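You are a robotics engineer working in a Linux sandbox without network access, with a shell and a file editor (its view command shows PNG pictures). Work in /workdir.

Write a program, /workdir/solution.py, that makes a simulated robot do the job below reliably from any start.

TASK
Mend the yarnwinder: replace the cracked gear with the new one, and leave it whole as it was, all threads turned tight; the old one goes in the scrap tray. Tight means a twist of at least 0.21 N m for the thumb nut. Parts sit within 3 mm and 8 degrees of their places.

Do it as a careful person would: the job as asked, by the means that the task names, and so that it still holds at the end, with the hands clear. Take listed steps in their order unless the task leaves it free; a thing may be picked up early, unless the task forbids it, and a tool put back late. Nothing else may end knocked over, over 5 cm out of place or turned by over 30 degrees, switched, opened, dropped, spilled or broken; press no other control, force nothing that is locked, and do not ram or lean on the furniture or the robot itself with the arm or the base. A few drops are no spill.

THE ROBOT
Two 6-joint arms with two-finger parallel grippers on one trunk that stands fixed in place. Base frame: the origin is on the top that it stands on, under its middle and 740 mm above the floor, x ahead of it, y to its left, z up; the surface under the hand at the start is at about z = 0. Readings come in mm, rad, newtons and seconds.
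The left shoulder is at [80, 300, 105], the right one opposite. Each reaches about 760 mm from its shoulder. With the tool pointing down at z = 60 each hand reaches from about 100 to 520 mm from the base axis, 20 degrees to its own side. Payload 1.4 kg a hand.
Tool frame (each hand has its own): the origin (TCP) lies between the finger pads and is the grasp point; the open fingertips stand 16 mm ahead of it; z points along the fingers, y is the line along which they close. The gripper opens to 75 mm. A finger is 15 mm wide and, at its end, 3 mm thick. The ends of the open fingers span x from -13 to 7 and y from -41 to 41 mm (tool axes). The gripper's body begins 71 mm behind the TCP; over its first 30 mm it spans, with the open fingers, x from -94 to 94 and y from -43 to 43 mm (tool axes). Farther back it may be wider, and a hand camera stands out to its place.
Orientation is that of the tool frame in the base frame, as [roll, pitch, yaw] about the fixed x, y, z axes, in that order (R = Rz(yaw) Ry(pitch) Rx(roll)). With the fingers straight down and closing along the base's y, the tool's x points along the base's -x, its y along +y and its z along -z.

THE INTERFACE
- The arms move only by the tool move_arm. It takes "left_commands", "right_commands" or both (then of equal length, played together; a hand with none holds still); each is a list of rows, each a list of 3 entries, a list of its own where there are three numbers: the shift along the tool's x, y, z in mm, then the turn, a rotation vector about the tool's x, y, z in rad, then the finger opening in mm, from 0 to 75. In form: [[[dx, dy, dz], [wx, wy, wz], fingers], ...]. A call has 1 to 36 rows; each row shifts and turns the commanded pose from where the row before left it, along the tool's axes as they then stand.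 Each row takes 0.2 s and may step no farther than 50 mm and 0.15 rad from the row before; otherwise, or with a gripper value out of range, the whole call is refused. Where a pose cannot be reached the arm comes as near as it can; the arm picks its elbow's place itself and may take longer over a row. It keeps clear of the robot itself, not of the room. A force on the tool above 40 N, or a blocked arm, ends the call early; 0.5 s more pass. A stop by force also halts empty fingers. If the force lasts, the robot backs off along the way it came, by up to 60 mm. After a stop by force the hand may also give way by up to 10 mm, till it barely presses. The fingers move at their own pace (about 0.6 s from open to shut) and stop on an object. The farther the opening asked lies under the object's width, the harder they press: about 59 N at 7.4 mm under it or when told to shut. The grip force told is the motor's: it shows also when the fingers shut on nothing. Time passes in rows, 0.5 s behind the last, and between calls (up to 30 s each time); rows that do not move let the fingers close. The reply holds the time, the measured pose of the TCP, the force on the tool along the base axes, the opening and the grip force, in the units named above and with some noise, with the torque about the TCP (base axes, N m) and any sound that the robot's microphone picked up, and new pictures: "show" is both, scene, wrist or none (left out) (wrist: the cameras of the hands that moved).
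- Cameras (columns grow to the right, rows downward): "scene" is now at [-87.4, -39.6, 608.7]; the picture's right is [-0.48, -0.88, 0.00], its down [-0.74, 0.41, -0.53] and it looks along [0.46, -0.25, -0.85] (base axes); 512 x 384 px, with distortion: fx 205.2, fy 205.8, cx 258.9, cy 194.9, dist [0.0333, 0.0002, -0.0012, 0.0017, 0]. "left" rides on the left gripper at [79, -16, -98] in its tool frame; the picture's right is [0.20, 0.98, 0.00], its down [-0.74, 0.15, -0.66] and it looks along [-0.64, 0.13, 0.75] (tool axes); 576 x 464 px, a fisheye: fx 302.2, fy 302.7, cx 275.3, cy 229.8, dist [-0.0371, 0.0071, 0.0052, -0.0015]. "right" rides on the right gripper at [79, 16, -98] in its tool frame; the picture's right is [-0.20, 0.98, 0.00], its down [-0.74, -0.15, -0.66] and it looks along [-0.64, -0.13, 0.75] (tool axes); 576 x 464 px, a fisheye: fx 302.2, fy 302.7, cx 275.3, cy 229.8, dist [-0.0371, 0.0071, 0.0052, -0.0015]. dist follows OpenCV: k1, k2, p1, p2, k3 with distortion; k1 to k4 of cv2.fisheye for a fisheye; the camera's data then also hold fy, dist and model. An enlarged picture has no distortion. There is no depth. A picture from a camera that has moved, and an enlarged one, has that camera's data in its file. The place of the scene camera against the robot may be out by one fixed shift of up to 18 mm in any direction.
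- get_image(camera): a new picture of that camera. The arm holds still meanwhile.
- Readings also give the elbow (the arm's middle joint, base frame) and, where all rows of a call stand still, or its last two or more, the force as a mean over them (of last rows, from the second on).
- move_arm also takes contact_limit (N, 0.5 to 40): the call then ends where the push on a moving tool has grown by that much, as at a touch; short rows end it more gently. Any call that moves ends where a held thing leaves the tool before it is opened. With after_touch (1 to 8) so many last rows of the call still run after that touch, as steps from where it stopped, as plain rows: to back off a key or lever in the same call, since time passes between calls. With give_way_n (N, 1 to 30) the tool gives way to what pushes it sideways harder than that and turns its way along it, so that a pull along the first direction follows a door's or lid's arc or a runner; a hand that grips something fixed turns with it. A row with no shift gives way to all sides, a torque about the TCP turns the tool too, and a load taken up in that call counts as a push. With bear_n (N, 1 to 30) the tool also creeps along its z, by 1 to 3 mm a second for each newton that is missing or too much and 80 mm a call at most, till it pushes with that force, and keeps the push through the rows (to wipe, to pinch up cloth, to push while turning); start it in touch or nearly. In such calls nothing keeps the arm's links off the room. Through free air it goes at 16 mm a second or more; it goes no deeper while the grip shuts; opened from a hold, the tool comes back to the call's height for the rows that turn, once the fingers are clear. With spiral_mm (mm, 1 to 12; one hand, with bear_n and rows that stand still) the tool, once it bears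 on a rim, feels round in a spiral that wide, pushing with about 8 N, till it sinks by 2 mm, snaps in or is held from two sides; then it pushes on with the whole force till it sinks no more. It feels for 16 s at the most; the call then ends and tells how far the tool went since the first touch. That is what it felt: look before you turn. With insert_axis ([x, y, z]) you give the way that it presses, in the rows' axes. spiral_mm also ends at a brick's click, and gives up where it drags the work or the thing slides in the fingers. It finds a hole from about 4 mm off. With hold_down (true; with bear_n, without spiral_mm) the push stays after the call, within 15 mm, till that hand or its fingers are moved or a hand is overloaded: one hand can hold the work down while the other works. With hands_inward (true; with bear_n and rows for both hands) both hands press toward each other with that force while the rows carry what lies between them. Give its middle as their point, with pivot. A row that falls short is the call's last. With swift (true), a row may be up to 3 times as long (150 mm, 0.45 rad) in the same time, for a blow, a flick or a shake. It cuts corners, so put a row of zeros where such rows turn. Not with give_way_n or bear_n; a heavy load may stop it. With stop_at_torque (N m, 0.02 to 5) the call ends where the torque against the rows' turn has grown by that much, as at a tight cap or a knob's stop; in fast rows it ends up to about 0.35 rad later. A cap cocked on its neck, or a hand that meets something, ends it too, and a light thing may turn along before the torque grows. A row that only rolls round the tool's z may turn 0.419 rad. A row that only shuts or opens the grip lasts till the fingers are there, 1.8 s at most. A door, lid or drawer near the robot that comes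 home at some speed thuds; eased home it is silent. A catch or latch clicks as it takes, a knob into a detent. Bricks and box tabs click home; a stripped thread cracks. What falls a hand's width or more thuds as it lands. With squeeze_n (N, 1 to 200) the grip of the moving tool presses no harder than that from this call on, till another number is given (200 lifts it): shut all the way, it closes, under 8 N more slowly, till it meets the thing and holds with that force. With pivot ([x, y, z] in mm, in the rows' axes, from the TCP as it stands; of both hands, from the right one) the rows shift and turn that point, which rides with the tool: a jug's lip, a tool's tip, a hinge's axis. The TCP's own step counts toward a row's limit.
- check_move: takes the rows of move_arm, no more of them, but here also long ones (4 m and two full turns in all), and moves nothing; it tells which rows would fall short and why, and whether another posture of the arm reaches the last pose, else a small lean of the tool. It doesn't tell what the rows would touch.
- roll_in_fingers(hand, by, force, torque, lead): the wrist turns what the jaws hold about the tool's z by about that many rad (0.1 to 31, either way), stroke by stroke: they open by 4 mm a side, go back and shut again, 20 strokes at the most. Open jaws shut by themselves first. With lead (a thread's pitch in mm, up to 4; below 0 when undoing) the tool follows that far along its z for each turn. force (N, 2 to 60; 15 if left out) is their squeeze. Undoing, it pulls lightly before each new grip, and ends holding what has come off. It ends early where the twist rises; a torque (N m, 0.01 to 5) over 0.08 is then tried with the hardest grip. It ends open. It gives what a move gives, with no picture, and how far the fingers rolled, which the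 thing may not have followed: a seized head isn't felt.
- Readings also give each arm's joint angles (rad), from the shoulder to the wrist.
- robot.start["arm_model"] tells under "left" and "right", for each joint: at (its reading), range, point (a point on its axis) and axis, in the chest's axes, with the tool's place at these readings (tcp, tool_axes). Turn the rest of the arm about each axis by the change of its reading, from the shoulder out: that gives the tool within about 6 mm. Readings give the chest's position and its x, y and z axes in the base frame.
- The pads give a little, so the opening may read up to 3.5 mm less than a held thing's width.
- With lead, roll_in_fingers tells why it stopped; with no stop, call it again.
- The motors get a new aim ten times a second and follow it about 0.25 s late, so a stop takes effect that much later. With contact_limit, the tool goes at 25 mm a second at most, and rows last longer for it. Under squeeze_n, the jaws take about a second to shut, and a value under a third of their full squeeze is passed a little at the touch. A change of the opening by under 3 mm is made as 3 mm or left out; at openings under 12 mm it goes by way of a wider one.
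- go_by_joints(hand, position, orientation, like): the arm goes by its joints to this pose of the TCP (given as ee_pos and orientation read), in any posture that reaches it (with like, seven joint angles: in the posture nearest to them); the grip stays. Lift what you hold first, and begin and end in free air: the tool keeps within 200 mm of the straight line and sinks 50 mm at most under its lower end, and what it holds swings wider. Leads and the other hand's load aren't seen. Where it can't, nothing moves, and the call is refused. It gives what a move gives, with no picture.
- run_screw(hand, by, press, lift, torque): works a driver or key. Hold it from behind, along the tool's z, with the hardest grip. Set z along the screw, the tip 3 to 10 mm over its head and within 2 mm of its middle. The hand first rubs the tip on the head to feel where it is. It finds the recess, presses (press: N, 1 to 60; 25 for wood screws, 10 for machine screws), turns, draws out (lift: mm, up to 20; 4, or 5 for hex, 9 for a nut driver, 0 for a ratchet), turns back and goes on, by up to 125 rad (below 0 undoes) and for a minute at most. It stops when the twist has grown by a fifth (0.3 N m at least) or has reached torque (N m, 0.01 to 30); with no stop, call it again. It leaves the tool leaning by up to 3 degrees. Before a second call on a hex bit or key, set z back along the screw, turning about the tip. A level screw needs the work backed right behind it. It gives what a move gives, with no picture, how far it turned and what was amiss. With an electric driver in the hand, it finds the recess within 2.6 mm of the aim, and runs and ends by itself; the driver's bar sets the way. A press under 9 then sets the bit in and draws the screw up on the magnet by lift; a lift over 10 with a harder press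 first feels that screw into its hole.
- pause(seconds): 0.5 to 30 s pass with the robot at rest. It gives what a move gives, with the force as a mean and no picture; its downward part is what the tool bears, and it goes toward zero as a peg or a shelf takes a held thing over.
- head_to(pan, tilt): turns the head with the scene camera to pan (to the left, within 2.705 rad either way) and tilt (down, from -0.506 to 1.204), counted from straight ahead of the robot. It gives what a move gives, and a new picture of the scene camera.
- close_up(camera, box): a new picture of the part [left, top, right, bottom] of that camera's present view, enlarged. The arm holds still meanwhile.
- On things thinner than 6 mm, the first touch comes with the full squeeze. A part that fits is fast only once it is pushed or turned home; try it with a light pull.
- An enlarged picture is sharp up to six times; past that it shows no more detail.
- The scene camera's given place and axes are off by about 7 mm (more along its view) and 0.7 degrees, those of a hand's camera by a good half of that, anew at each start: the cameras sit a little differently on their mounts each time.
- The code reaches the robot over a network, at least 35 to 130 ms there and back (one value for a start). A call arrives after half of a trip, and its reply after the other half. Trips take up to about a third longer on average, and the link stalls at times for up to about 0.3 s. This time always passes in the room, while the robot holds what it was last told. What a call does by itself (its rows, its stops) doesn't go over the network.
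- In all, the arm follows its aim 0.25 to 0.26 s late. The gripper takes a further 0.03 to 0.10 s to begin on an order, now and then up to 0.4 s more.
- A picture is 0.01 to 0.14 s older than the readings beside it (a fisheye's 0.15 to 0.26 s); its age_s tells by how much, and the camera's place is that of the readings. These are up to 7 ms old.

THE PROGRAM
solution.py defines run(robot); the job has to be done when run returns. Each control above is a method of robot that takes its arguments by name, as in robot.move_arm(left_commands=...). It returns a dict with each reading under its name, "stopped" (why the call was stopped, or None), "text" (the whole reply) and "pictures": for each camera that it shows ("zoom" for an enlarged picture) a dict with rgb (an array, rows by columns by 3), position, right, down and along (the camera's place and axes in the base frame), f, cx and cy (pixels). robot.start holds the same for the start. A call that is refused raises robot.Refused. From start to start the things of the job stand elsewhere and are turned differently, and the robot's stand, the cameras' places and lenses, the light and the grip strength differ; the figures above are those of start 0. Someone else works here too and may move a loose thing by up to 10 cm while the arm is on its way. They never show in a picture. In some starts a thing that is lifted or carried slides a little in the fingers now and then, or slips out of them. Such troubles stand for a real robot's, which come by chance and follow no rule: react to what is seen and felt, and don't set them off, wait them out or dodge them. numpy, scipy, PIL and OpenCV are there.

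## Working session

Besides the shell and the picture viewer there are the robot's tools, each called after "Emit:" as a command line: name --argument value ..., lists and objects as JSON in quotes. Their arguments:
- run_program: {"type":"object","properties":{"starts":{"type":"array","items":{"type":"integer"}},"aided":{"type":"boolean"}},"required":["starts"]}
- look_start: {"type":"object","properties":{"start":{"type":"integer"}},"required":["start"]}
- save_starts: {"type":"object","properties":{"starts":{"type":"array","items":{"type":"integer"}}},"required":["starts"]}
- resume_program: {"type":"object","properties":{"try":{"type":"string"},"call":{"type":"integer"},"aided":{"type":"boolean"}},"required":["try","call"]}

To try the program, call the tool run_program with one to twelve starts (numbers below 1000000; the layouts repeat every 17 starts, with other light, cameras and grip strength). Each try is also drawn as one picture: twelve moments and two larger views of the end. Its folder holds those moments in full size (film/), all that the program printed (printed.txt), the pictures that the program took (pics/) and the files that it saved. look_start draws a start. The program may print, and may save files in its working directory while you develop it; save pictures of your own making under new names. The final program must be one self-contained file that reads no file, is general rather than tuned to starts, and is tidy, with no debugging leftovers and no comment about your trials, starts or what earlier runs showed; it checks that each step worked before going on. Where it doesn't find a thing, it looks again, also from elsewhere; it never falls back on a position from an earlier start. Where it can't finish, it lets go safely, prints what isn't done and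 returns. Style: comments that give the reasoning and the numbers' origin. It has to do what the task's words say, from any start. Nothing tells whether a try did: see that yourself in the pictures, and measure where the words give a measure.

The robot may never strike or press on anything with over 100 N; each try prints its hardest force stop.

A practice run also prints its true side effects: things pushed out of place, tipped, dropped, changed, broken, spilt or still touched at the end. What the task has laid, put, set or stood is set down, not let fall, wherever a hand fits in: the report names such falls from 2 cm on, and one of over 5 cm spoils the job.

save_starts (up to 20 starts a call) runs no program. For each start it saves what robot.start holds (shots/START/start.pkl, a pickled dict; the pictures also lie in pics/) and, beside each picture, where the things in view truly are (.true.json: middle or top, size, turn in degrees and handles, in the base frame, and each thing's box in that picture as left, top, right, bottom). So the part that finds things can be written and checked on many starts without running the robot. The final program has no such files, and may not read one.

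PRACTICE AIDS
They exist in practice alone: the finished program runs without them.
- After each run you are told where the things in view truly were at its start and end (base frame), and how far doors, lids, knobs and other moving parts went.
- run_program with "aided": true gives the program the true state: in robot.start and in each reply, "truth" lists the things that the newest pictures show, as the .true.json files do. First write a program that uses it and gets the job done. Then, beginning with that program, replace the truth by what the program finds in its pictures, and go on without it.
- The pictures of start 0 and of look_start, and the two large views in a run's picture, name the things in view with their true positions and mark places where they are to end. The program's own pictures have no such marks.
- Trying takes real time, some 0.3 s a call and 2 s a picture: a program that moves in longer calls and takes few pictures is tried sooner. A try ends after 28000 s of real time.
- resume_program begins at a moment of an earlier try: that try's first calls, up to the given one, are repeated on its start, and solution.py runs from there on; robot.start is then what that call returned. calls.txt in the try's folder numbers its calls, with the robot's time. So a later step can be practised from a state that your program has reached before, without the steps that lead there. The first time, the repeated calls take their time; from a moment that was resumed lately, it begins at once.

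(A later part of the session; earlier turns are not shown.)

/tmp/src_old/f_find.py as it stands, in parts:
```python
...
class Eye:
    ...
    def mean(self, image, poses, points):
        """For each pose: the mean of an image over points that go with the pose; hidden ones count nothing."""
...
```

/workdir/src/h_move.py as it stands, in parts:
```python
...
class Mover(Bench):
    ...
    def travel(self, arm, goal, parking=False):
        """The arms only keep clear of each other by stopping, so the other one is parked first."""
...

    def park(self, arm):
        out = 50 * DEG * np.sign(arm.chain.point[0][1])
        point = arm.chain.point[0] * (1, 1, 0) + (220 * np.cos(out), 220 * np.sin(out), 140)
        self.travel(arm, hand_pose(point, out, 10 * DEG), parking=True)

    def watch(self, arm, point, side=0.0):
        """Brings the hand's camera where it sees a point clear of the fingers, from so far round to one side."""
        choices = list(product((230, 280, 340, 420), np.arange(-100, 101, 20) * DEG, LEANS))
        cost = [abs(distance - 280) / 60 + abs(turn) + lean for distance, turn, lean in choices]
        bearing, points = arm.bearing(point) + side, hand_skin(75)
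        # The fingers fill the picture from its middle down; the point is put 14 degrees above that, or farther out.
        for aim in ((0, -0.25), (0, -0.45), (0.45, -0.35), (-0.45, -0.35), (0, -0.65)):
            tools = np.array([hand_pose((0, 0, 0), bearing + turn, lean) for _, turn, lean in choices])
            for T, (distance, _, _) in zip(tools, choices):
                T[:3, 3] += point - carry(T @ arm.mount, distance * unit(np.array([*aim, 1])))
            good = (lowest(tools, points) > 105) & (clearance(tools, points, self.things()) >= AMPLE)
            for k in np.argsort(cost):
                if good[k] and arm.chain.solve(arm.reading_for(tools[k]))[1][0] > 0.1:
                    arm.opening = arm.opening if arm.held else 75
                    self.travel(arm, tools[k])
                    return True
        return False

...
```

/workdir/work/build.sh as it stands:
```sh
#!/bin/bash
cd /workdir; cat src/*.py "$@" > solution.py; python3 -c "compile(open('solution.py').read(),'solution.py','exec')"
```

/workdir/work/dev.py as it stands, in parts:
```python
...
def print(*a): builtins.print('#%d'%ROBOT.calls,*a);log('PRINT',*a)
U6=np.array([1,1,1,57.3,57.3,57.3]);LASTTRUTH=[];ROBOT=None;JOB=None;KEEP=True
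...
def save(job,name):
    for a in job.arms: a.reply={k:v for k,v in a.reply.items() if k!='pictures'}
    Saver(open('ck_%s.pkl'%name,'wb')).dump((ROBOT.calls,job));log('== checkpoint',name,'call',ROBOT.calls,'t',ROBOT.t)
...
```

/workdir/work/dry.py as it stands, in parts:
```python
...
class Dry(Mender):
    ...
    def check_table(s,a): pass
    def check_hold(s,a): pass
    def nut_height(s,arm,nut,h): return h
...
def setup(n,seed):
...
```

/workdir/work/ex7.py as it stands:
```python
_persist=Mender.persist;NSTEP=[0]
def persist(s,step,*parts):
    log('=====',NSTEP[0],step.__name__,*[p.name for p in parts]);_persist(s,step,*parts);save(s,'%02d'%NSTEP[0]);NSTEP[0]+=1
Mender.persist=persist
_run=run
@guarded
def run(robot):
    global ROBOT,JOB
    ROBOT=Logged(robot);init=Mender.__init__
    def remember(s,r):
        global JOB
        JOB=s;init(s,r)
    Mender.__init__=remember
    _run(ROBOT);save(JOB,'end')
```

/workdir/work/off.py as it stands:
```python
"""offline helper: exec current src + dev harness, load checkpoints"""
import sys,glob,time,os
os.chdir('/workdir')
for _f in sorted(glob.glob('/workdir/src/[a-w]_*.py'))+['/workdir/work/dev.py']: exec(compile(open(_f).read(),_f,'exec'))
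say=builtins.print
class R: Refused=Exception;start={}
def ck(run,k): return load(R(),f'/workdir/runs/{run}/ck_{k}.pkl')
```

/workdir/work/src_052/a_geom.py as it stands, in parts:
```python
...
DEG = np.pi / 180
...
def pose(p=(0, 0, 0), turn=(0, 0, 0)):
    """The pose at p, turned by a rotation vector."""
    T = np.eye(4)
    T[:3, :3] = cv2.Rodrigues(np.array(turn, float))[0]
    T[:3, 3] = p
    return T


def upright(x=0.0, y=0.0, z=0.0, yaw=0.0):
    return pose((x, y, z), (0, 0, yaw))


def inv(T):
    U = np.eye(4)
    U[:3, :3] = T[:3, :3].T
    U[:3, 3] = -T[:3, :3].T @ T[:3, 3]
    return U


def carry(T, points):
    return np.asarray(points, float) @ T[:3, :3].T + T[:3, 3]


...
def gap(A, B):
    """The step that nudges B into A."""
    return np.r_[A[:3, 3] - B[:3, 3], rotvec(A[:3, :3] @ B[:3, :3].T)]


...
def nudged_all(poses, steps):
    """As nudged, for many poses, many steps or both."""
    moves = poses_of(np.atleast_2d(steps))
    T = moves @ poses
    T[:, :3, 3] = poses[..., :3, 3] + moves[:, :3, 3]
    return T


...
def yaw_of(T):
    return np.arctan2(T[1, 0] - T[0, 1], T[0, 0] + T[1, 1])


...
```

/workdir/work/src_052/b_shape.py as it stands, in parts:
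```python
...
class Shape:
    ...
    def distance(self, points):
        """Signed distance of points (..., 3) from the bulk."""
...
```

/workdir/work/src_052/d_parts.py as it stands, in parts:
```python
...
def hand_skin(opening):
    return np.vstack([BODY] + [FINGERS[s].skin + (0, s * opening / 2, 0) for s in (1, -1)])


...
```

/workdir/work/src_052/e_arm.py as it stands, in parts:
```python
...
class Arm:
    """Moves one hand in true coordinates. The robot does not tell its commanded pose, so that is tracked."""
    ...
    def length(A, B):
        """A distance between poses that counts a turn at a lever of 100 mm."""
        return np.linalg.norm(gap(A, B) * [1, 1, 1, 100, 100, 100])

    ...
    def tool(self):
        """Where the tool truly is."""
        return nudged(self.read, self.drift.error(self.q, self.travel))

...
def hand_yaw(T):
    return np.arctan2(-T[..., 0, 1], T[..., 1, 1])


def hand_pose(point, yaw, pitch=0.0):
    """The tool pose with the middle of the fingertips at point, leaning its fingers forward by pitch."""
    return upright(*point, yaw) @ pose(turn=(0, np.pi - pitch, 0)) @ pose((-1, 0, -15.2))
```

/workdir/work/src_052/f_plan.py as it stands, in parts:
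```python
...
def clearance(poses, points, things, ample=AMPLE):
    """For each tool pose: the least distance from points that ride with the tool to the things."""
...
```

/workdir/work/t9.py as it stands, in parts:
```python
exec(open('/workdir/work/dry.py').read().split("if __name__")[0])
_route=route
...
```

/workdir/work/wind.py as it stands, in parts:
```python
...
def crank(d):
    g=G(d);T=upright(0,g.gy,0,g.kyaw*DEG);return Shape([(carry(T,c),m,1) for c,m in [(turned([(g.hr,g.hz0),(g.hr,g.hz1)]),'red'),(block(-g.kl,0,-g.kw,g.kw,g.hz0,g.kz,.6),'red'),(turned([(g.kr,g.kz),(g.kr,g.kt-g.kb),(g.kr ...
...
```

View /tmp/m.png

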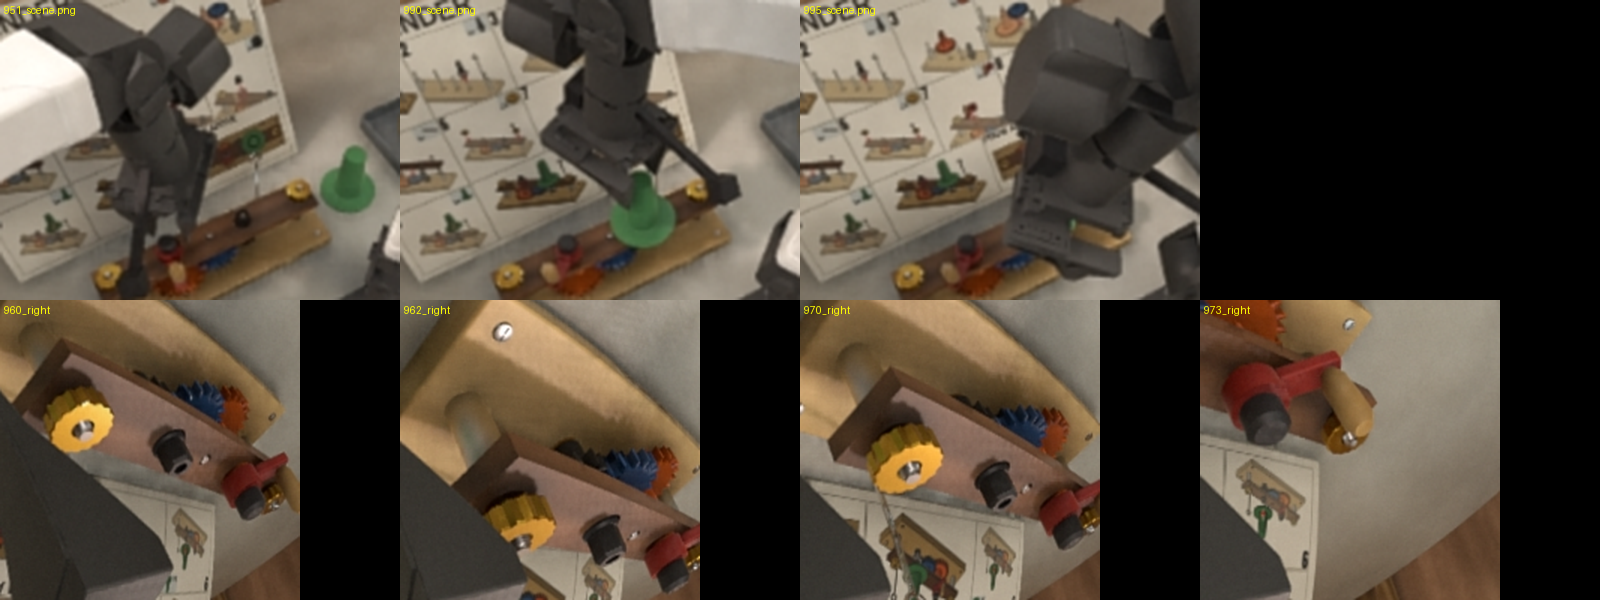

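```bash
cd /workdir; cat src/f_plan.py; grep -n "^CRANK" -A8 src/d_parts.py
```

```text
# ---------------------------------------------------------------- keeping clear

AMPLE = 30.0  # more room than this makes no difference
YAWS = np.arange(-180, 180, 10) * DEG


class Trouble(Exception):
    """A step went wrong; the text says how."""


class Blocked(Trouble):
    """No way was found, and nothing has moved."""


class Thing:
    def __init__(self, name, shape, T):
        self.name, self.shape, self.pose = name, shape, T
        self.lost, self.doubt = False, None  # doubt: the covariance that the last look left


def clearance(poses, points, things, ample=AMPLE):
    """For each tool pose: the least distance from points that ride with the tool to the things."""
    P = points @ poses[:, :3, :3].transpose(0, 2, 1) + poses[:, None, :3, 3]
    room = np.full(len(poses), ample)
    x, y, z = np.moveaxis(P, -1, 0)
    for thing in things:
        corners = carry(thing.pose, thing.shape.corners)
        low, high = corners.min(0) - ample, corners.max(0) + ample
        near = np.nonzero((z < high[2]) & (x > low[0]) & (x < high[0]) & (y > low[1]) & (y < high[1]))
        np.minimum.at(room, near[0], thing.shape.distance(carry(inv(thing.pose), P[near])))
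    return room


def lowest(poses, points):
    return (poses[:, 2, :3] @ points.T).min(1) + poses[:, 2, 3]


def route(arm, goal, things, points, count):
    """Corner poses of a clear way to the goal: the shortest of a lazily checked road map, with a fine for
    tight places. A held part only turns about the vertical on the way. None if `count` poses give no way."""
    start, steady, rng = arm.tool, bool(arm.held), np.random.default_rng(count)
    ends = np.array([start, goal])
    errors = [gap(start, arm.read), gap(goal, arm.reading_for(goal))]

    def judge(poses):
        """Room to the things and the table, and the joints' room (rad)."""
        apart = np.linalg.norm(poses[:, None, :3, 3] - ends[:, :3, 3], axis=2) + 1e-6
        joints = arm.chain.solve(nudged_all(poses, -(apart[:, ::-1] / apart.sum(1, keepdims=True)) @ errors))[1]
        return np.minimum(clearance(poses, points, things), lowest(poses, points)), joints

    climb = goal[2, 3] - start[2, 3]
    nodes = [raised(T, max(0, up) + height) for T, up in zip(ends, (climb, -climb)) for height in (1, 10, 25, 50, 90)]
    nodes += [raised(T, 20) for T in ends] + [T @ inv(arm.hold) for T in (arm.held.trail if steady else ())]
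    foot = arm.chain.point[0]
    polar = np.array([(arm.bearing(p), np.hypot(*(p - foot)[:2])) for p in ends[:, :3, 3]])
    turn = np.diff(wrap(hand_yaw(ends) - polar[:, 0]) + polar[:, 0])[0]
    for k in range(count):
        # The other poses are strewn ever wider: about the arc that the arm would swing along, and about ways
        # that do the shifts and the turn one after another.
        T, width = ends[k % 2], k / count
        if k % 4 < 2:
            bearing, reach = polar[0] + (rng.random() ** 2 * (1 - 2 * (k % 2)) % 1) * (polar[1] - polar[0])
            p = carry(upright(*foot, bearing), (reach, 0, 0)) + rng.normal(0, 15 + 90 * width, 3)
            swing = wrap(arm.bearing(p) - arm.bearing(T[:3, 3])) + rng.normal(0, 0.5 * width)
        else:
            shares = np.clip(rng.uniform(-0.7, 1.7, 4), 0, 1)
            p = start[:3, 3] + shares[:3] * (goal - start)[:3, 3]
            p += rng.normal(0, 40 + 90 * width, 3) * (rng.random(3) < 0.5)
            swing = (shares[3] - k % 2) * turn
        low, high = np.sort(ends[:, 2, 3])
        p[2] = rng.uniform(high if k % 8 > 3 else low, max(230 - 70 * steady, high + 20))
        lean = pose(turn=(0, 0 if steady else -rng.uniform(0, 30) * DEG, 0))
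        nodes.append(upright(*p, swing) @ pose(-T[:3, 3]) @ T @ lean)
    room, joints = judge(np.array(nodes))
    nodes = np.concatenate([ends, np.array(nodes)[(room > 10) & (joints > 0.05)]])
    room, joints = judge(ends)
    least_room, least_joints = min(6, room.min() - 1.5), min(0.02, joints.min() - 0.01)

    flat = np.c_[nodes[:, :3, 3], 70 * nodes[:, :3, :3].reshape(-1, 9)]
    length = np.linalg.norm(flat[:, None] - flat, axis=2)
    # Nearly half a turn might be made the other way round once the poses are set right, so 150 degrees is the most.
    too_far = np.einsum("aij,bij->ab", nodes[:, :3, :3], nodes[:, :3, :3]) < 1 + 2 * np.cos(150 * DEG)
    cost, checked = np.where(too_far, np.inf, 1.4 * length + 60), np.zeros(length.shape, bool)
    for left in range(count + 30, -1, -1):
        # In the last round, only ways that are known to be clear are left.
        total, before = dijkstra(np.where(checked | (left > 0), cost, np.inf), indices=1, return_predecessors=True)
        if np.isinf(total[0]):
            return None
        path = [0]
        while path[-1] != 1:
            path.append(before[path[-1]])
        fresh = [(a, b) for a, b in zip(path, path[1:]) if not checked[a, b]]
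        if not fresh:
            return list(nodes[path[1:]])
        for a, b in fresh:
            shares = np.linspace(0, 1, int(length[a, b] / 8) + 2)
            room, joints = judge(nudged_all(nodes[a], np.outer(shares, gap(nodes[b], nodes[a]))))
            fine = 12 * (np.maximum(0, 1 - room / 22) ** 2).mean()
            clear = room.min() > least_room and joints.min() > least_joints
            cost[a, b] = cost[b, a] = length[a, b] * (1 + fine) + 60 if clear else np.inf
            checked[a, b] = checked[b, a] = True
70:CRANK = Shape([(turned([(15, 0), (15, 14)]), "red", 1), (block(-47.6, 0, -7.6, 7.6, 0, 7, 0.6), "red", 1),
71-               (turned([(7.9, 7), (7.9, 37.5), (5, 42.4)], -40.3, 0, 24), "knob", 1)])
72-OLD_GEAR, NEW_GEAR = big_gear("ochre"), big_gear("orange")
73-DOUBLE = Shape(wheel("blue", 20, 26.2, 12)
74-               + [(turned([(9.8, 22), (9.8, 35)]), "blue", 1), (turned([(15, 0), (15, 12)]), "blue", 0)],
75-               bulk=[turned([(17.4, 0), (17.4, 12)]), turned([(32.4, 12), (32.4, 22)]),
76-                     turned([(9.8, 22), (9.8, 35)])])
77-PINION = Shape(wheel("black", 10, 11, 12, 18 * DEG) + shaft("black", 10.1, 0),
78-               bulk=[turned([(17.3, 12), (17.3, 22)]), turned([(10.1, 0), (10.1, 64)])])
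```

```bash
cd /workdir; grep -n "def hand_skin" -B12 -A16 src/d_parts.py; cat > /tmp/t.py <<'EOF'
exec(open('/workdir/work/off.py').read())
job=ck('055_start214','17');arm=job.arms[1];crank=job.parts['crank']
say('tool',arm.tool[:3,3],hand_yaw(arm.tool)/DEG,'opening',arm.opening,arm.width,'cmd-read',gap(arm.command,arm.read)*U6,'crank',crank.pose[:3,3],yaw_of(crank.pose)/DEG)
def steer(a,way,*r,**k):
    last=a.tool;pts=hand_skin(a.opening)
    for T in way:
        say('  to',T[:3,3].round(),round(hand_yaw(T)/DEG),round(np.arccos(-T[2,2])/DEG))
        P=nudged_all(last,np.outer(np.linspace(0,1,60),gap(T,last)));c=clearance(P,pts,[crank],60.);k=c.argmin()
        d=crank.shape.distance(carry(inv(crank.pose)@P[k],pts));say('    min',c.min().round(1),'at share',k/59,'tool point',pts[d.argmin()].round(),'world',carry(P[k],pts[d.argmin()]).round(),c[:24:2].round());last=T
job.steer=steer;job.park(arm)
EOF
OMP_NUM_THREADS=1 python3 /tmp/t.py
```

```text
8-    a, b, c = ([(near, side * inner, z), (far, side * inner, z), (near, side * thick, z), (far, side * thin, z)]
9-               for z, near, far, inner, thick, thin in sections)
10-    return Shape([(np.array(a + b), "finger", 1), (np.array(b + c), "finger", 0.5)], spacing=1.0)
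11-
12-
13-FINGERS = {1: finger(1), -1: finger(-1)}
14-PALM = Shape([(block(-70, 14, -45, 45, -90, -48), "finger", 0)])
15-# The body as the task gives it, the slab that carries the fingers, the camera, and the wrist on its roll axis.
16-BODY = np.vstack([skin(block(-94, 94, -43, 43, -101, -71), 14), skin(block(-85, 10, -43, 43, -71, -55), 10),
17-                  skin(block(60, 105, -40, 40, -135, -90), 20), skin(turned([(45, -100), (45, -230)], -44, 0, 12), 25)])
18-
19-
20:def hand_skin(opening):
21-    return np.vstack([BODY] + [FINGERS[s].skin + (0, s * opening / 2, 0) for s in (1, -1)])
22-
23-
24-def wheel(material, count, root, z, phase=0.0):
25-    """A gear wheel of module 3, 10 mm thick from z up. Its teeth are pointed at both ends."""
26-    full, end = [(-0.5, 2.2), (3.4, 1.9), (6.2, 0.75)], [(-0.5, 1.2), (3.4, 0.8), (6.1, 0.15)]
27-    sections = [(root + r, w, z + h) for outline, heights in ((full, (1.4, 8.6)), (end, (0, 10)))
28-                for r, w in outline for h in heights]
29-    disc = turned([(root, z), (root, z + 10)], sides=48)
30-    return [(piece, material, 1) for piece in [disc] + teeth(count, sections, phase)]
31-
32-
33-def shaft(material, radius, z):
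34-    """A round hub from z up, and on it the hexagon of 16 mm that drives the crank or the cone."""
35-    return [(turned([(radius, z), (radius, 48.7), (radius - 1.2, 50)]), material, 1),
36-            (turned([(9.24, 50), (9.24, 62), (7.5, 64)], sides=6, phase=30 * DEG), material, 0.5)]
tool [228.78 -83.16 115.59] -39.5152202673998 opening 75 37.6 cmd-read [-0.62  2.54  5.55  0.1  -0.06  0.04] crank [225.85 -75.47  70.  ] -5.679449858701805
  to [208. 417. 158.] 43 10
    min 6.3 at share 0.0847457627118644 tool point [  6. -42.   4.] world [200. -73. 114.] [24. 18.  9.  8. 19. 33. 49. 60. 60. 60. 60. 60.]
  to [200. 467. 155.] 50 10
    min 60.0 at share 0.0 tool point [105. -40. -90.] world [148. 306. 228.] [60. 60. 60. 60. 60. 60. 60. 60. 60. 60. 60. 60.]
```

```bash
cd /workdir; sed -n 40,80p work/dry.py; nproc
```

```text
    for a in job.arms:
        q=a.chain.solve(hand_pose(W[:3,3]+70*UP,a.bearing(W[:3,3]),0.2))[0][0];T,J,_=a.chain.forward(q[None])
        a.drift.add(q,0,J[0]@rng.normal(0,1.8*DEG,6)*[.5,.5,.5,1,1,1]+np.r_[off,0,0,0],spread(0.3,0.1))
    return job
NEW=[(169,28),(86,111),(224,122),(360,94),(317,194),(411,258),(214,111),(165,120),(325,143),(193,217),(91,-135),(238,146),(282,-3),(126,46),(234,170),(377,291),(350,274)]
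if __name__=='__main__':
  seed=int(sys.argv[1])
  for n in map(int,sys.argv[2:]):
    OUT=[];CLOCK=[0];CARRY=[];TT=[];t0=time.time();job=setup(n,seed);spots=[]
    try:
        for a in job.arms[::-1]: job.park(a)
        bar=job.parts['bridge bar'];bar.spot=job.plan_aside(bar,gone=job.seated(CONE,CAP,CRANK,NUT))[2][0]
        for k,(text,step,part) in enumerate(job.steps()):
            job.persist(step,part)
            if k<7: spots.append('%s%s(%d,%d%s)'%(part.name.split()[-1][:4],CARRY[-1][1].upper()+'*'*int(np.hypot(part.pose[0,3]-60,max(0,abs(abs(part.pose[1,3])-300)-50))<150),*part.pose[:2,3],'' if part.round else ',%d'%(yaw_of(part.pose)/DEG)))
    except Trouble as e: OUT.append('FAILED '+str(e))
    say(n,' '.join(spots),'carries',len(CARRY),'sim %.0f cpu %.0f route %.0f'%(CLOCK[0],time.time()-t0,sum(TT)),OUT,flush=True)
2
```

```bash
cd /workdir; cat > work/dips.py <<'EOF'
"""dips.py SEED STARTS : how near the planned ways pass to things, away from their ends"""
import sys
src=open('/workdir/work/dry.py').read()
head,tail=src.split("if __name__=='__main__':")
exec(head)
_route=route;DIPS=[]
def route(arm,goal,things,points,count):
    way=_route(arm,goal,things,points,count)
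    if way:
        P=[];last=arm.tool;fast=[]
        for T in way:
            L=Arm.length(T,last);sh=np.linspace(0,1,int(L/4)+2);P.append(nudged_all(last,np.outer(sh,gap(T,last))));fast.append(np.minimum(sh,1-sh)*L);last=T
        P=np.concatenate(P);fast=np.concatenate(fast);k=fast>25
        if k.any():
            c=[(clearance(P[k],points,[t]).min(),t.name) for t in things];d=min(c)
            DIPS.append((round(d[0]),d[1],arm.held.name if arm.held else '-',len(way)))
    return way
tail=tail.replace("say(n,' '.join(spots),","say(n,len(DIPS),'corners',sum(d[3] for d in DIPS),'<9:',sum(d[0]<9 for d in DIPS),'<13:',sum(d[0]<13 for d in DIPS),[d[:3] for d in DIPS if d[0]<10],").replace("OUT=[];","OUT=[];DIPS.clear();")
exec("if 1:"+tail)
EOF
(OMP_NUM_THREADS=1 python3 work/dips.py 1 0 2 4 6 8 10 12 14 16 > /tmp/a0 2>&1 &  OMP_NUM_THREADS=1 python3 work/dips.py 1 1 3 5 7 9 11 13 15 > /tmp/a1 2>&1; wait); cat /tmp/a0 /tmp/a1 | cut -c1-420
```

```text
0 41 corners 87 <9: 0 <13: 4 [] carries 19 sim 853 cpu 26 route 13 ["Setback: 'R' object has no attribute 'get_image'.", "Setback: 'R' object has no attribute 'get_image'.", "Setback: 'R' object has no attribute 'get_image'.", "Setback: 'R' object has no attribute 'get_image'.", "Setback: 'R' object has no attribute 'get_image'.", "Setback: 'R' object has no attribute 'get_image'.", "Setback: 'R' object has no attrib
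2 49 corners 93 <9: 1 <13: 6 [(9, 'winder', '-'), (8, 'winder', '-')] carries 19 sim 870 cpu 23 route 13 ["Setback: 'R' object has no attribute 'get_image'.", "Setback: 'R' object has no attribute 'get_image'.", "Setback: 'R' object has no attribute 'get_image'.", "Setback: 'R' object has no attribute 'get_image'.", "Setback: 'R' object has no attribute 'get_image'.", "Setback: 'R' object has no attribute 'get_image'
4 51 corners 97 <9: 3 <13: 8 [(9, 'yarn cone', '-'), (8, 'winder', 'double gear'), (7, 'winder', '-'), (6, 'crank', '-')] carries 19 sim 888 cpu 27 route 17 ["Setback: 'R' object has no attribute 'get_image'.", "Setback: 'R' object has no attribute 'get_image'.", "Setback: 'R' object has no attribute 'get_image'.", "Setback: 'R' object has no attribute 'get_image'.", "Setback: 'R' object has no attribute 'get_image'.
6 41 corners 87 <9: 0 <13: 7 [(9, 'winder', '-'), (9, 'winder', '-')] carries 19 sim 819 cpu 22 route 11 ["Setback: 'R' object has no attribute 'get_image'.", "Setback: 'R' object has no attribute 'get_image'.", "Setback: 'R' object has no attribute 'get_image'.", "Setback: 'R' object has no attribute 'get_image'.", "Setback: 'R' object has no attribute 'get_image'.", "Setback: 'R' object has no attribute 'get_image'
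8 41 corners 79 <9: 0 <13: 9 [(9, 'crank', '-')] carries 19 sim 809 cpu 20 route 9 ["Setback: 'R' object has no attribute 'get_image'.", "Setback: 'R' object has no attribute 'get_image'.", "Setback: 'R' object has no attribute 'get_image'.", "Setback: 'R' object has no attribute 'get_image'.", "Setback: 'R' object has no attribute 'get_image'.", "Setback: 'R' object has no attribute 'get_image'.", "Setback: 'R' obje
10 45 corners 92 <9: 3 <13: 11 [(8, 'stand', '-'), (8, 'winder', '-'), (9, 'stand', '-'), (6, 'winder', 'yarn cone')] carries 19 sim 949 cpu 31 route 19 ["Setback: 'R' object has no attribute 'get_image'.", "Setback: 'R' object has no attribute 'get_image'.", "Setback: 'R' object has no attribute 'get_image'.", "Setback: 'R' object has no attribute 'get_image'.", "Setback: 'R' object has no attribute 'get_image'.", "
12 41 corners 84 <9: 0 <13: 7 [] carries 19 sim 831 cpu 22 route 11 ["Setback: 'R' object has no attribute 'get_image'.", "Setback: 'R' object has no attribute 'get_image'.", "Setback: 'R' object has no attribute 'get_image'.", "Setback: 'R' object has no attribute 'get_image'.", "Setback: 'R' object has no attribute 'get_image'.", "Setback: 'R' object has no attribute 'get_image'.", "Setback: 'R' object has no attri
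14 43 corners 84 <9: 5 <13: 10 [(8, 'stand', '-'), (7, 'stand', '-'), (9, 'winder', '-'), (8, 'stand', '-'), (8, 'stand', '-'), (8, 'stand', '-')] carries 19 sim 839 cpu 27 route 15 ["Setback: 'R' object has no attribute 'get_image'.", "Setback: 'R' object has no attribute 'get_image'.", "Setback: 'R' object has no attribute 'get_image'.", "Setback: 'R' object has no attribute 'get_image'.", "Setback: 'R' object has 
16 54 corners 97 <9: 2 <13: 9 [(9, 'stand', '-'), (8, 'winder', '-'), (9, 'crank', '-'), (7, 'crank', '-')] carries 19 sim 893 cpu 24 route 15 ["Setback: 'R' object has no attribute 'get_image'.", "Setback: 'R' object has no attribute 'get_image'.", "Setback: 'R' object has no attribute 'get_image'.", "Setback: 'R' object has no attribute 'get_image'.", "Setback: 'R' object has no attribute 'get_image'.", "Setback: '
1 43 corners 87 <9: 2 <13: 8 [(9, 'axle cap', '-'), (9, 'stand', '-'), (8, 'stand', '-'), (8, 'stand', '-')] carries 19 sim 843 cpu 25 route 15 ["Setback: 'R' object has no attribute 'get_image'.", "Setback: 'R' object has no attribute 'get_image'.", "Setback: 'R' object has no attribute 'get_image'.", "Setback: 'R' object has no attribute 'get_image'.", "Setback: 'R' object has no attribute 'get_image'.", "Setback: 
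3 41 corners 86 <9: 2 <13: 10 [(7, 'cracked gear', '-'), (7, 'winder', '-')] carries 19 sim 819 cpu 19 route 9 ["Setback: 'R' object has no attribute 'get_image'.", "Setback: 'R' object has no attribute 'get_image'.", "Setback: 'R' object has no attribute 'get_image'.", "Setback: 'R' object has no attribute 'get_image'.", "Setback: 'R' object has no attribute 'get_image'.", "Setback: 'R' object has no attribute 'get_
5 54 corners 94 <9: 4 <13: 11 [(6, 'winder', '-'), (8, 'winder', '-'), (7, 'crank', '-'), (8, 'yarn cone', '-')] carries 19 sim 897 cpu 23 route 13 ["Setback: 'R' object has no attribute 'get_image'.", "Setback: 'R' object has no attribute 'get_image'.", "Setback: 'R' object has no attribute 'get_image'.", "Setback: 'R' object has no attribute 'get_image'.", "Setback: 'R' object has no attribute 'get_image'.", "Setba
7 40 corners 87 <9: 2 <13: 8 [(7, 'winder', 'bridge bar'), (9, 'winder', '-'), (8, 'stand', '-')] carries 19 sim 918 cpu 40 route 25 ["Setback: 'R' object has no attribute 'get_image'.", "Setback: 'R' object has no attribute 'get_image'.", "Setback: 'R' object has no attribute 'get_image'.", "Setback: 'R' object has no attribute 'get_image'.", "Setback: 'R' object has no attribute 'get_image'.", "Setback: 'R' object 
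9 49 corners 95 <9: 1 <13: 8 [(7, 'winder', '-')] carries 19 sim 869 cpu 23 route 13 ["Setback: 'R' object has no attribute 'get_image'.", "Setback: 'R' object has no attribute 'get_image'.", "Setback: 'R' object has no attribute 'get_image'.", "Setback: 'R' object has no attribute 'get_image'.", "Setback: 'R' object has no attribute 'get_image'.", "Setback: 'R' object has no attribute 'get_image'.", "Setback: 'R' ob
11 41 corners 93 <9: 2 <13: 13 [(9, 'left nut', '-'), (7, 'winder', '-'), (6, 'winder', 'bridge bar')] carries 19 sim 928 cpu 33 route 19 ["Setback: 'R' object has no attribute 'get_image'.", "Setback: 'R' object has no attribute 'get_image'.", "Setback: 'R' object has no attribute 'get_image'.", "Setback: 'R' object has no attribute 'get_image'.", "Setback: 'R' object has no attribute 'get_image'.", "Setback: 'R' ob
13 41 corners 84 <9: 0 <13: 3 [] carries 19 sim 821 cpu 23 route 12 ["Setback: 'R' object has no attribute 'get_image'.", "Setback: 'R' object has no attribute 'get_image'.", "Setback: 'R' object has no attribute 'get_image'.", "Setback: 'R' object has no attribute 'get_image'.", "Setback: 'R' object has no attribute 'get_image'.", "Setback: 'R' object has no attribute 'get_image'.", "Setback: 'R' object has no attri
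15 51 corners 87 <9: 1 <13: 5 [(7, 'winder', '-')] carries 19 sim 862 cpu 22 route 11 ["Setback: 'R' object has no attribute 'get_image'.", "Setback: 'R' object has no attribute 'get_image'.", "Setback: 'R' object has no attribute 'get_image'.", "Setback: 'R' object has no attribute 'get_image'.", "Setback: 'R' object has no attribute 'get_image'.", "Setback: 'R' object has no attribute 'get_image'.", "Setback: 'R' o
```

```bash
cd /workdir; sed -i 's/    def check_hold(s,a): pass/    def check_hold(s,a): pass\n    def find_turned(s,a,p): return True/' work/dry.py; cat > /tmp/e.py <<'EOF'
p='/workdir/src/f_plan.py'
s=open(p).read()
old='''            fine = 12 * (np.maximum(0, 1 - room / 22) ** 2).mean()
'''
new='''            # Some 40 mm from a corner the hand is at full speed and strays most, so tight places count more there.
            speed = np.minimum(1, np.minimum(shares, 1 - shares) * length[a, b] / 40)
            fine = (12 * np.maximum(0, 1 - room / 22) ** 2 + 150 * speed * np.maximum(0, 1 - room / 16) ** 2).mean()
'''
assert old in s
open(p,'w').write(s.replace(old,new))
EOF
python3 /tmp/e.py; (OMP_NUM_THREADS=1 python3 work/dips.py 1 0 2 4 6 8 10 12 14 16 > /tmp/a0 2>&1 &  OMP_NUM_THREADS=1 python3 work/dips.py 1 1 3 5 7 9 11 13 15 > /tmp/a1 2>&1; wait); cat /tmp/a0 /tmp/a1 | cut -c1-260
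```

```text
0 40 corners 94 <9: 0 <13: 0 [] carries 19 sim 834 cpu 26 route 14 []
2 48 corners 97 <9: 0 <13: 1 [] carries 19 sim 848 cpu 22 route 13 []
4 50 corners 111 <9: 0 <13: 1 [(9, 'winder', 'double gear')] carries 19 sim 870 cpu 26 route 18 []
6 40 corners 93 <9: 0 <13: 0 [] carries 19 sim 798 cpu 21 route 12 []
8 40 corners 83 <9: 0 <13: 0 [] carries 19 sim 787 cpu 21 route 11 []
10 44 corners 102 <9: 1 <13: 1 [(6, 'winder', 'yarn cone')] carries 19 sim 928 cpu 30 route 20 []
12 40 corners 90 <9: 0 <13: 0 [] carries 19 sim 808 cpu 23 route 13 []
14 42 corners 94 <9: 0 <13: 1 [] carries 19 sim 821 cpu 28 route 17 []
16 53 corners 107 <9: 0 <13: 0 [] carries 19 sim 872 cpu 25 route 17 []
1 42 corners 93 <9: 0 <13: 0 [] carries 19 sim 823 cpu 26 route 17 []
3 40 corners 90 <9: 0 <13: 1 [] carries 19 sim 796 cpu 20 route 11 []
5 53 corners 104 <9: 0 <13: 1 [] carries 19 sim 875 cpu 23 route 14 []
7 40 corners 96 <9: 1 <13: 4 [(7, 'winder', 'bridge bar')] carries 19 sim 897 cpu 41 route 27 []
9 48 corners 102 <9: 0 <13: 0 [] carries 19 sim 849 cpu 22 route 14 []
11 40 corners 96 <9: 1 <13: 5 [(9, 'left nut', '-'), (9, 'winder', 'double gear'), (9, 'winder', 'double gear'), (6, 'winder', 'bridge bar')] carries 19 sim 908 cpu 34 route 20 []
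13 40 corners 84 <9: 0 <13: 0 [] carries 19 sim 798 cpu 23 route 13 []
15 50 corners 92 <9: 0 <13: 0 [] carries 19 sim 838 cpu 21 route 11 []
```

```bash
cd /workdir; OMP_NUM_THREADS=1 python3 /tmp/t.py; (OMP_NUM_THREADS=1 python3 work/dips.py 2 0 2 4 6 8 10 12 14 16 7 11 > /tmp/a0 2>&1 &  OMP_NUM_THREADS=1 python3 work/dips.py 3 1 3 5 7 9 11 13 15 10 > /tmp/a1 2>&1; wait); cat /tmp/a0 /tmp/a1 | cut -c1-220; work/build.sh work/dev.py work/ex7.py
```

```text
tool [228.78 -83.16 115.59] -39.5152202673998 opening 75 37.6 cmd-read [-0.62  2.54  5.55  0.1  -0.06  0.04] crank [225.85 -75.47  70.  ] -5.679449858701805
  to [229. -83. 136.] -40 11
    min 23.8 at share 0.0 tool point [ 7. 38. 15.] world [250. -52.  99.] [24. 24. 25. 25. 26. 26. 27. 27. 28. 28. 29. 29.]
  to [229. 175. 129.] 18 15
    min 14.4 at share 0.15254237288135594 tool point [  7. -38.  15.] world [207. -74. 119.] [35. 28. 22. 18. 15. 15. 16. 20. 26. 32. 39. 47.]
  to [200. 467. 155.] 50 10
    min 60.0 at share 0.0 tool point [ 94. -43. -71.] world [138. 101. 174.] [60. 60. 60. 60. 60. 60. 60. 60. 60. 60. 60. 60.]
0 40 corners 92 <9: 0 <13: 0 [] carries 19 sim 822 cpu 27 route 15 []
2 46 corners 97 <9: 0 <13: 1 [] carries 19 sim 834 cpu 25 route 15 []
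4 50 corners 112 <9: 0 <13: 0 [] carries 19 sim 874 cpu 27 route 18 []
6 40 corners 90 <9: 0 <13: 0 [] carries 19 sim 798 cpu 23 route 12 []
8 40 corners 89 <9: 0 <13: 0 [] carries 19 sim 794 cpu 23 route 12 []
10 46 corners 113 <9: 1 <13: 1 [(6, 'winder', 'yarn cone')] carries 19 sim 976 cpu 35 route 24 []
12 40 corners 90 <9: 1 <13: 1 [(0, 'wall', '-')] carries 19 sim 814 cpu 22 route 12 []
14 42 corners 89 <9: 0 <13: 0 [] carries 19 sim 811 cpu 25 route 14 []
16 53 corners 110 <9: 0 <13: 1 [] carries 19 sim 868 cpu 28 route 21 []
7 40 corners 96 <9: 1 <13: 1 [(7, 'winder', 'bridge bar')] carries 19 sim 903 cpu 39 route 23 []
11 40 corners 102 <9: 2 <13: 4 [(8, 'winder', 'bridge bar'), (7, 'winder', 'bridge bar')] carries 21 sim 904 cpu 74 route 26 ['Setback: there is no clear way for the right hand.']
1 42 corners 92 <9: 0 <13: 0 [] carries 19 sim 803 cpu 24 route 14 []
3 40 corners 90 <9: 0 <13: 1 [] carries 19 sim 802 cpu 23 route 12 []
5 51 corners 97 <9: 0 <13: 0 [] carries 19 sim 853 cpu 23 route 14 []
7 40 corners 96 <9: 1 <13: 3 [(8, 'winder', 'bridge bar')] carries 22 sim 919 cpu 101 route 25 ['Setback: there is no clear way for the right hand.']
9 50 corners 104 <9: 0 <13: 1 [] carries 19 sim 855 cpu 25 route 16 []
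11 42 corners 94 <9: 1 <13: 3 [(8, 'cone pinion', 'bridge bar')] carries 19 sim 866 cpu 31 route 18 []
13 44 corners 92 <9: 0 <13: 1 [] carries 19 sim 810 cpu 28 route 15 []
15 50 corners 103 <9: 0 <13: 1 [] carries 19 sim 855 cpu 23 route 14 []
10 42 corners 104 <9: 0 <13: 0 [] carries 19 sim 921 cpu 32 route 21 []
```

```bash
cd /workdir; cp src/f_plan.py /tmp/f_plan_new.py; cp work/src_052/f_plan.py src/f_plan.py; (OMP_NUM_THREADS=1 python3 work/dips.py 2 11 12 > /tmp/a0 2>&1 &  OMP_NUM_THREADS=1 python3 work/dips.py 3 7 > /tmp/a1 2>&1; wait); cp /tmp/f_plan_new.py src/f_plan.py; cat /tmp/a0 /tmp/a1 | cut -c1-320; grep -n "WALL" -B2 -A3 src/d_parts.py
```

```text
11 41 corners 95 <9: 2 <13: 10 [(9, 'winder', '-'), (8, 'winder', 'bridge bar'), (8, 'winder', '-')] carries 21 sim 897 cpu 77 route 30 ['Setback: there is no clear way for the right hand.']
12 41 corners 84 <9: 2 <13: 9 [(0, 'wall', '-'), (9, 'winder', '-'), (6, 'winder', '-')] carries 19 sim 809 cpu 21 route 10 []
7 41 corners 92 <9: 2 <13: 9 [(7, 'left nut', 'crank'), (8, 'winder', 'bridge bar'), (9, 'winder', 'bridge bar')] carries 22 sim 910 cpu 97 route 24 ['Setback: there is no clear way for the right hand.']
88-# The winder is screwed to the table, so it tells where the table ends; walls and other furniture stand beyond that.
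89-TABLE_TOP = Shape([(block(-380, 420, -670, 700, -100, 100), "table", 0)])
90:WALL = Shape([(block(0, 100, -900, 900, 0, 700), "table", 0)])
91:WALLS = [upright(420), upright(0, 770, 0, 90 * DEG), upright(0, -740, 0, -90 * DEG)]
92-STAND = Shape([(turned([(55, 0), (55, 600)], 10, 0, 12), "finger", 0)]
93-              + [(block(28, 100, y - 103, y + 103, 0, 8), "finger", 0) for y in (300, -300)]
94-              + [(turned([(55, 0), (55, 170)], 65, y, 12), "finger", 0) for y in (300, -300)])
```

```bash
cd /workdir; python3 - <<'EOF'
import glob
from PIL import Image,ImageDraw
W=Image.new('RGB',(3*432,348));k=0
for run in ('055_start216','046_start114','043_start97'):
    fs=sorted(glob.glob(f'runs/{run}/pics/*_left.png'),key=lambda f:int(f.split('/')[-1].split('_')[0]))
    print(run,[f.split('/')[-1] for f in fs[:5]])
    if fs:
        im=Image.open(fs[min(1,len(fs)-1)]).convert('RGB').resize((432,348));ImageDraw.Draw(im).text((4,4),fs[1],fill=(255,255,0));W.paste(im,(k*432,0));k+=1
W.save('/tmp/m.png')
EOF
grep -m4 "travel .* l \[" runs/055_start216/log.txt | cut -c1-150
```

```text
055_start216 ['000_left.png', '007_left.png', '011_left.png', '027_left.png']
046_start114 ['000_left.png', '008_left.png', '012_left.png', '030_left.png']
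043_start97 ['000_left.png', '011_left.png', '015_left.png']
   travel     #4 t8 l [200.7 467.2 155. ] yaw 51 lean 11 r-c [ 0.1 -0.1 -0.1  0.3 -0.1  0.3] F [-1. -2. -3.] Mz 0.06 w 75.1
   travel     #8 t18 l [ 258.7 -128.   153.5] yaw -63 lean 31 r-c [-1.5 -0.5  2.1 -0.4 -0.1  0.1] F [-2.  6. -3.] Mz 0.06 w 75.1
   travel     #12 t24 l [204.7 464.8 157.7] yaw 49 lean 9 r-c [ 1.7 -1.2  1.  -0.2  0.2 -0.2] F [-1. -3. -3.] Mz 0.06 w 75.1
```

View /tmp/m.png

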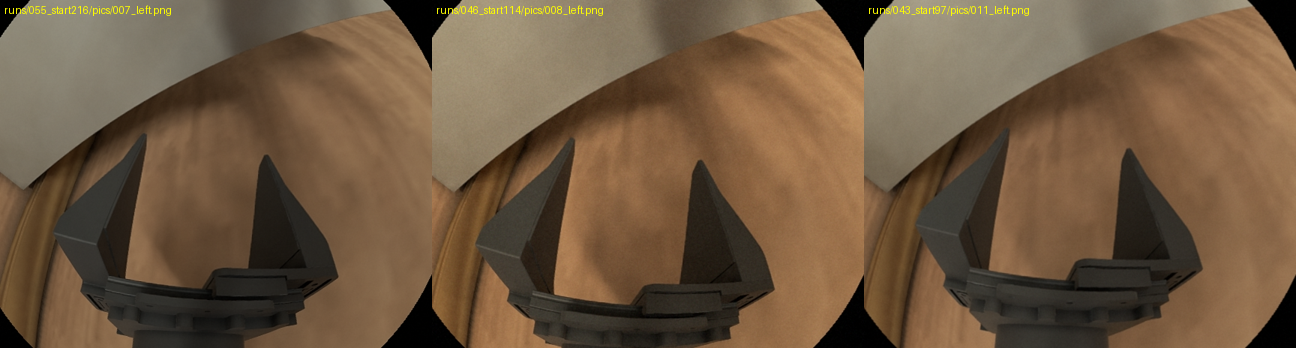

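```bash
cd /workdir; cat > /tmp/e.py <<'EOF'
p='/workdir/src/h_move.py'
s=open(p).read()
a=s.index('    def park(self, arm):')
b=s.index('    def watch(self, arm, point, side=0.0):')
s=s[:a]+'''    def park(self, arm):
        """Swings the hand out to its own side, as far as the walls let it."""
        foot = arm.chain.point[0] * (1, 1, 0)
        tools = np.array([hand_pose(carry(upright(*foot, out), (220, 0, 140)), out, 10 * DEG)
                          for out in np.sign(foot[1]) * np.array([50, 40, 30]) * DEG])
        self.travel(arm, tools[clearance(tools, hand_skin(75), self.room, 20.0).argmax()], parking=True)

'''+s[b:]
open(p,'w').write(s)
EOF
python3 /tmp/e.py; cat > /tmp/t2.py <<'EOF'
exec(open('/workdir/work/dry.py').read().split("if __name__=='__main__':")[0])
for n in (12,3,0,5,7):
    job=setup(n,2)
    job.travel=lambda arm,T,parking:say(n,arm.side,T[:3,3].round(),round(hand_yaw(T)/DEG),clearance(T[None],hand_skin(75),job.room,99.))
    for a in job.arms: job.park(a)
EOF
OMP_NUM_THREADS=1 python3 /tmp/t2.py; (OMP_NUM_THREADS=1 python3 work/dips.py 2 12 3 > /tmp/a0 2>&1 &  OMP_NUM_THREADS=1 python3 work/dips.py 4 12 6 > /tmp/a1 2>&1; wait); cat /tmp/a0 /tmp/a1 | cut -c1-320; work/build.sh work/dev.py work/ex7.py
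```

```text
12 right [ 200. -467.  155.] -50 [67.52]
12 left [249. 409. 155.] 30 [39.39]
3 right [ 200. -467.  155.] -50 [67.52]
3 left [200. 467. 155.] 50 [30.13]
0 right [ 200. -467.  155.] -50 [67.64]
0 left [200. 467. 155.] 50 [67.54]
5 right [ 200. -467.  155.] -50 [67.45]
5 left [200. 467. 155.] 50 [67.72]
7 right [ 200. -467.  155.] -50 [67.46]
7 left [200. 467. 155.] 50 [67.6]
12 40 corners 89 <9: 0 <13: 0 [] carries 19 sim 813 cpu 23 route 12 []
3 40 corners 92 <9: 0 <13: 1 [] carries 19 sim 802 cpu 22 route 11 []
12 40 corners 93 <9: 0 <13: 1 [] carries 19 sim 806 cpu 25 route 14 []
6 40 corners 90 <9: 0 <13: 0 [] carries 19 sim 800 cpu 22 route 11 []
```

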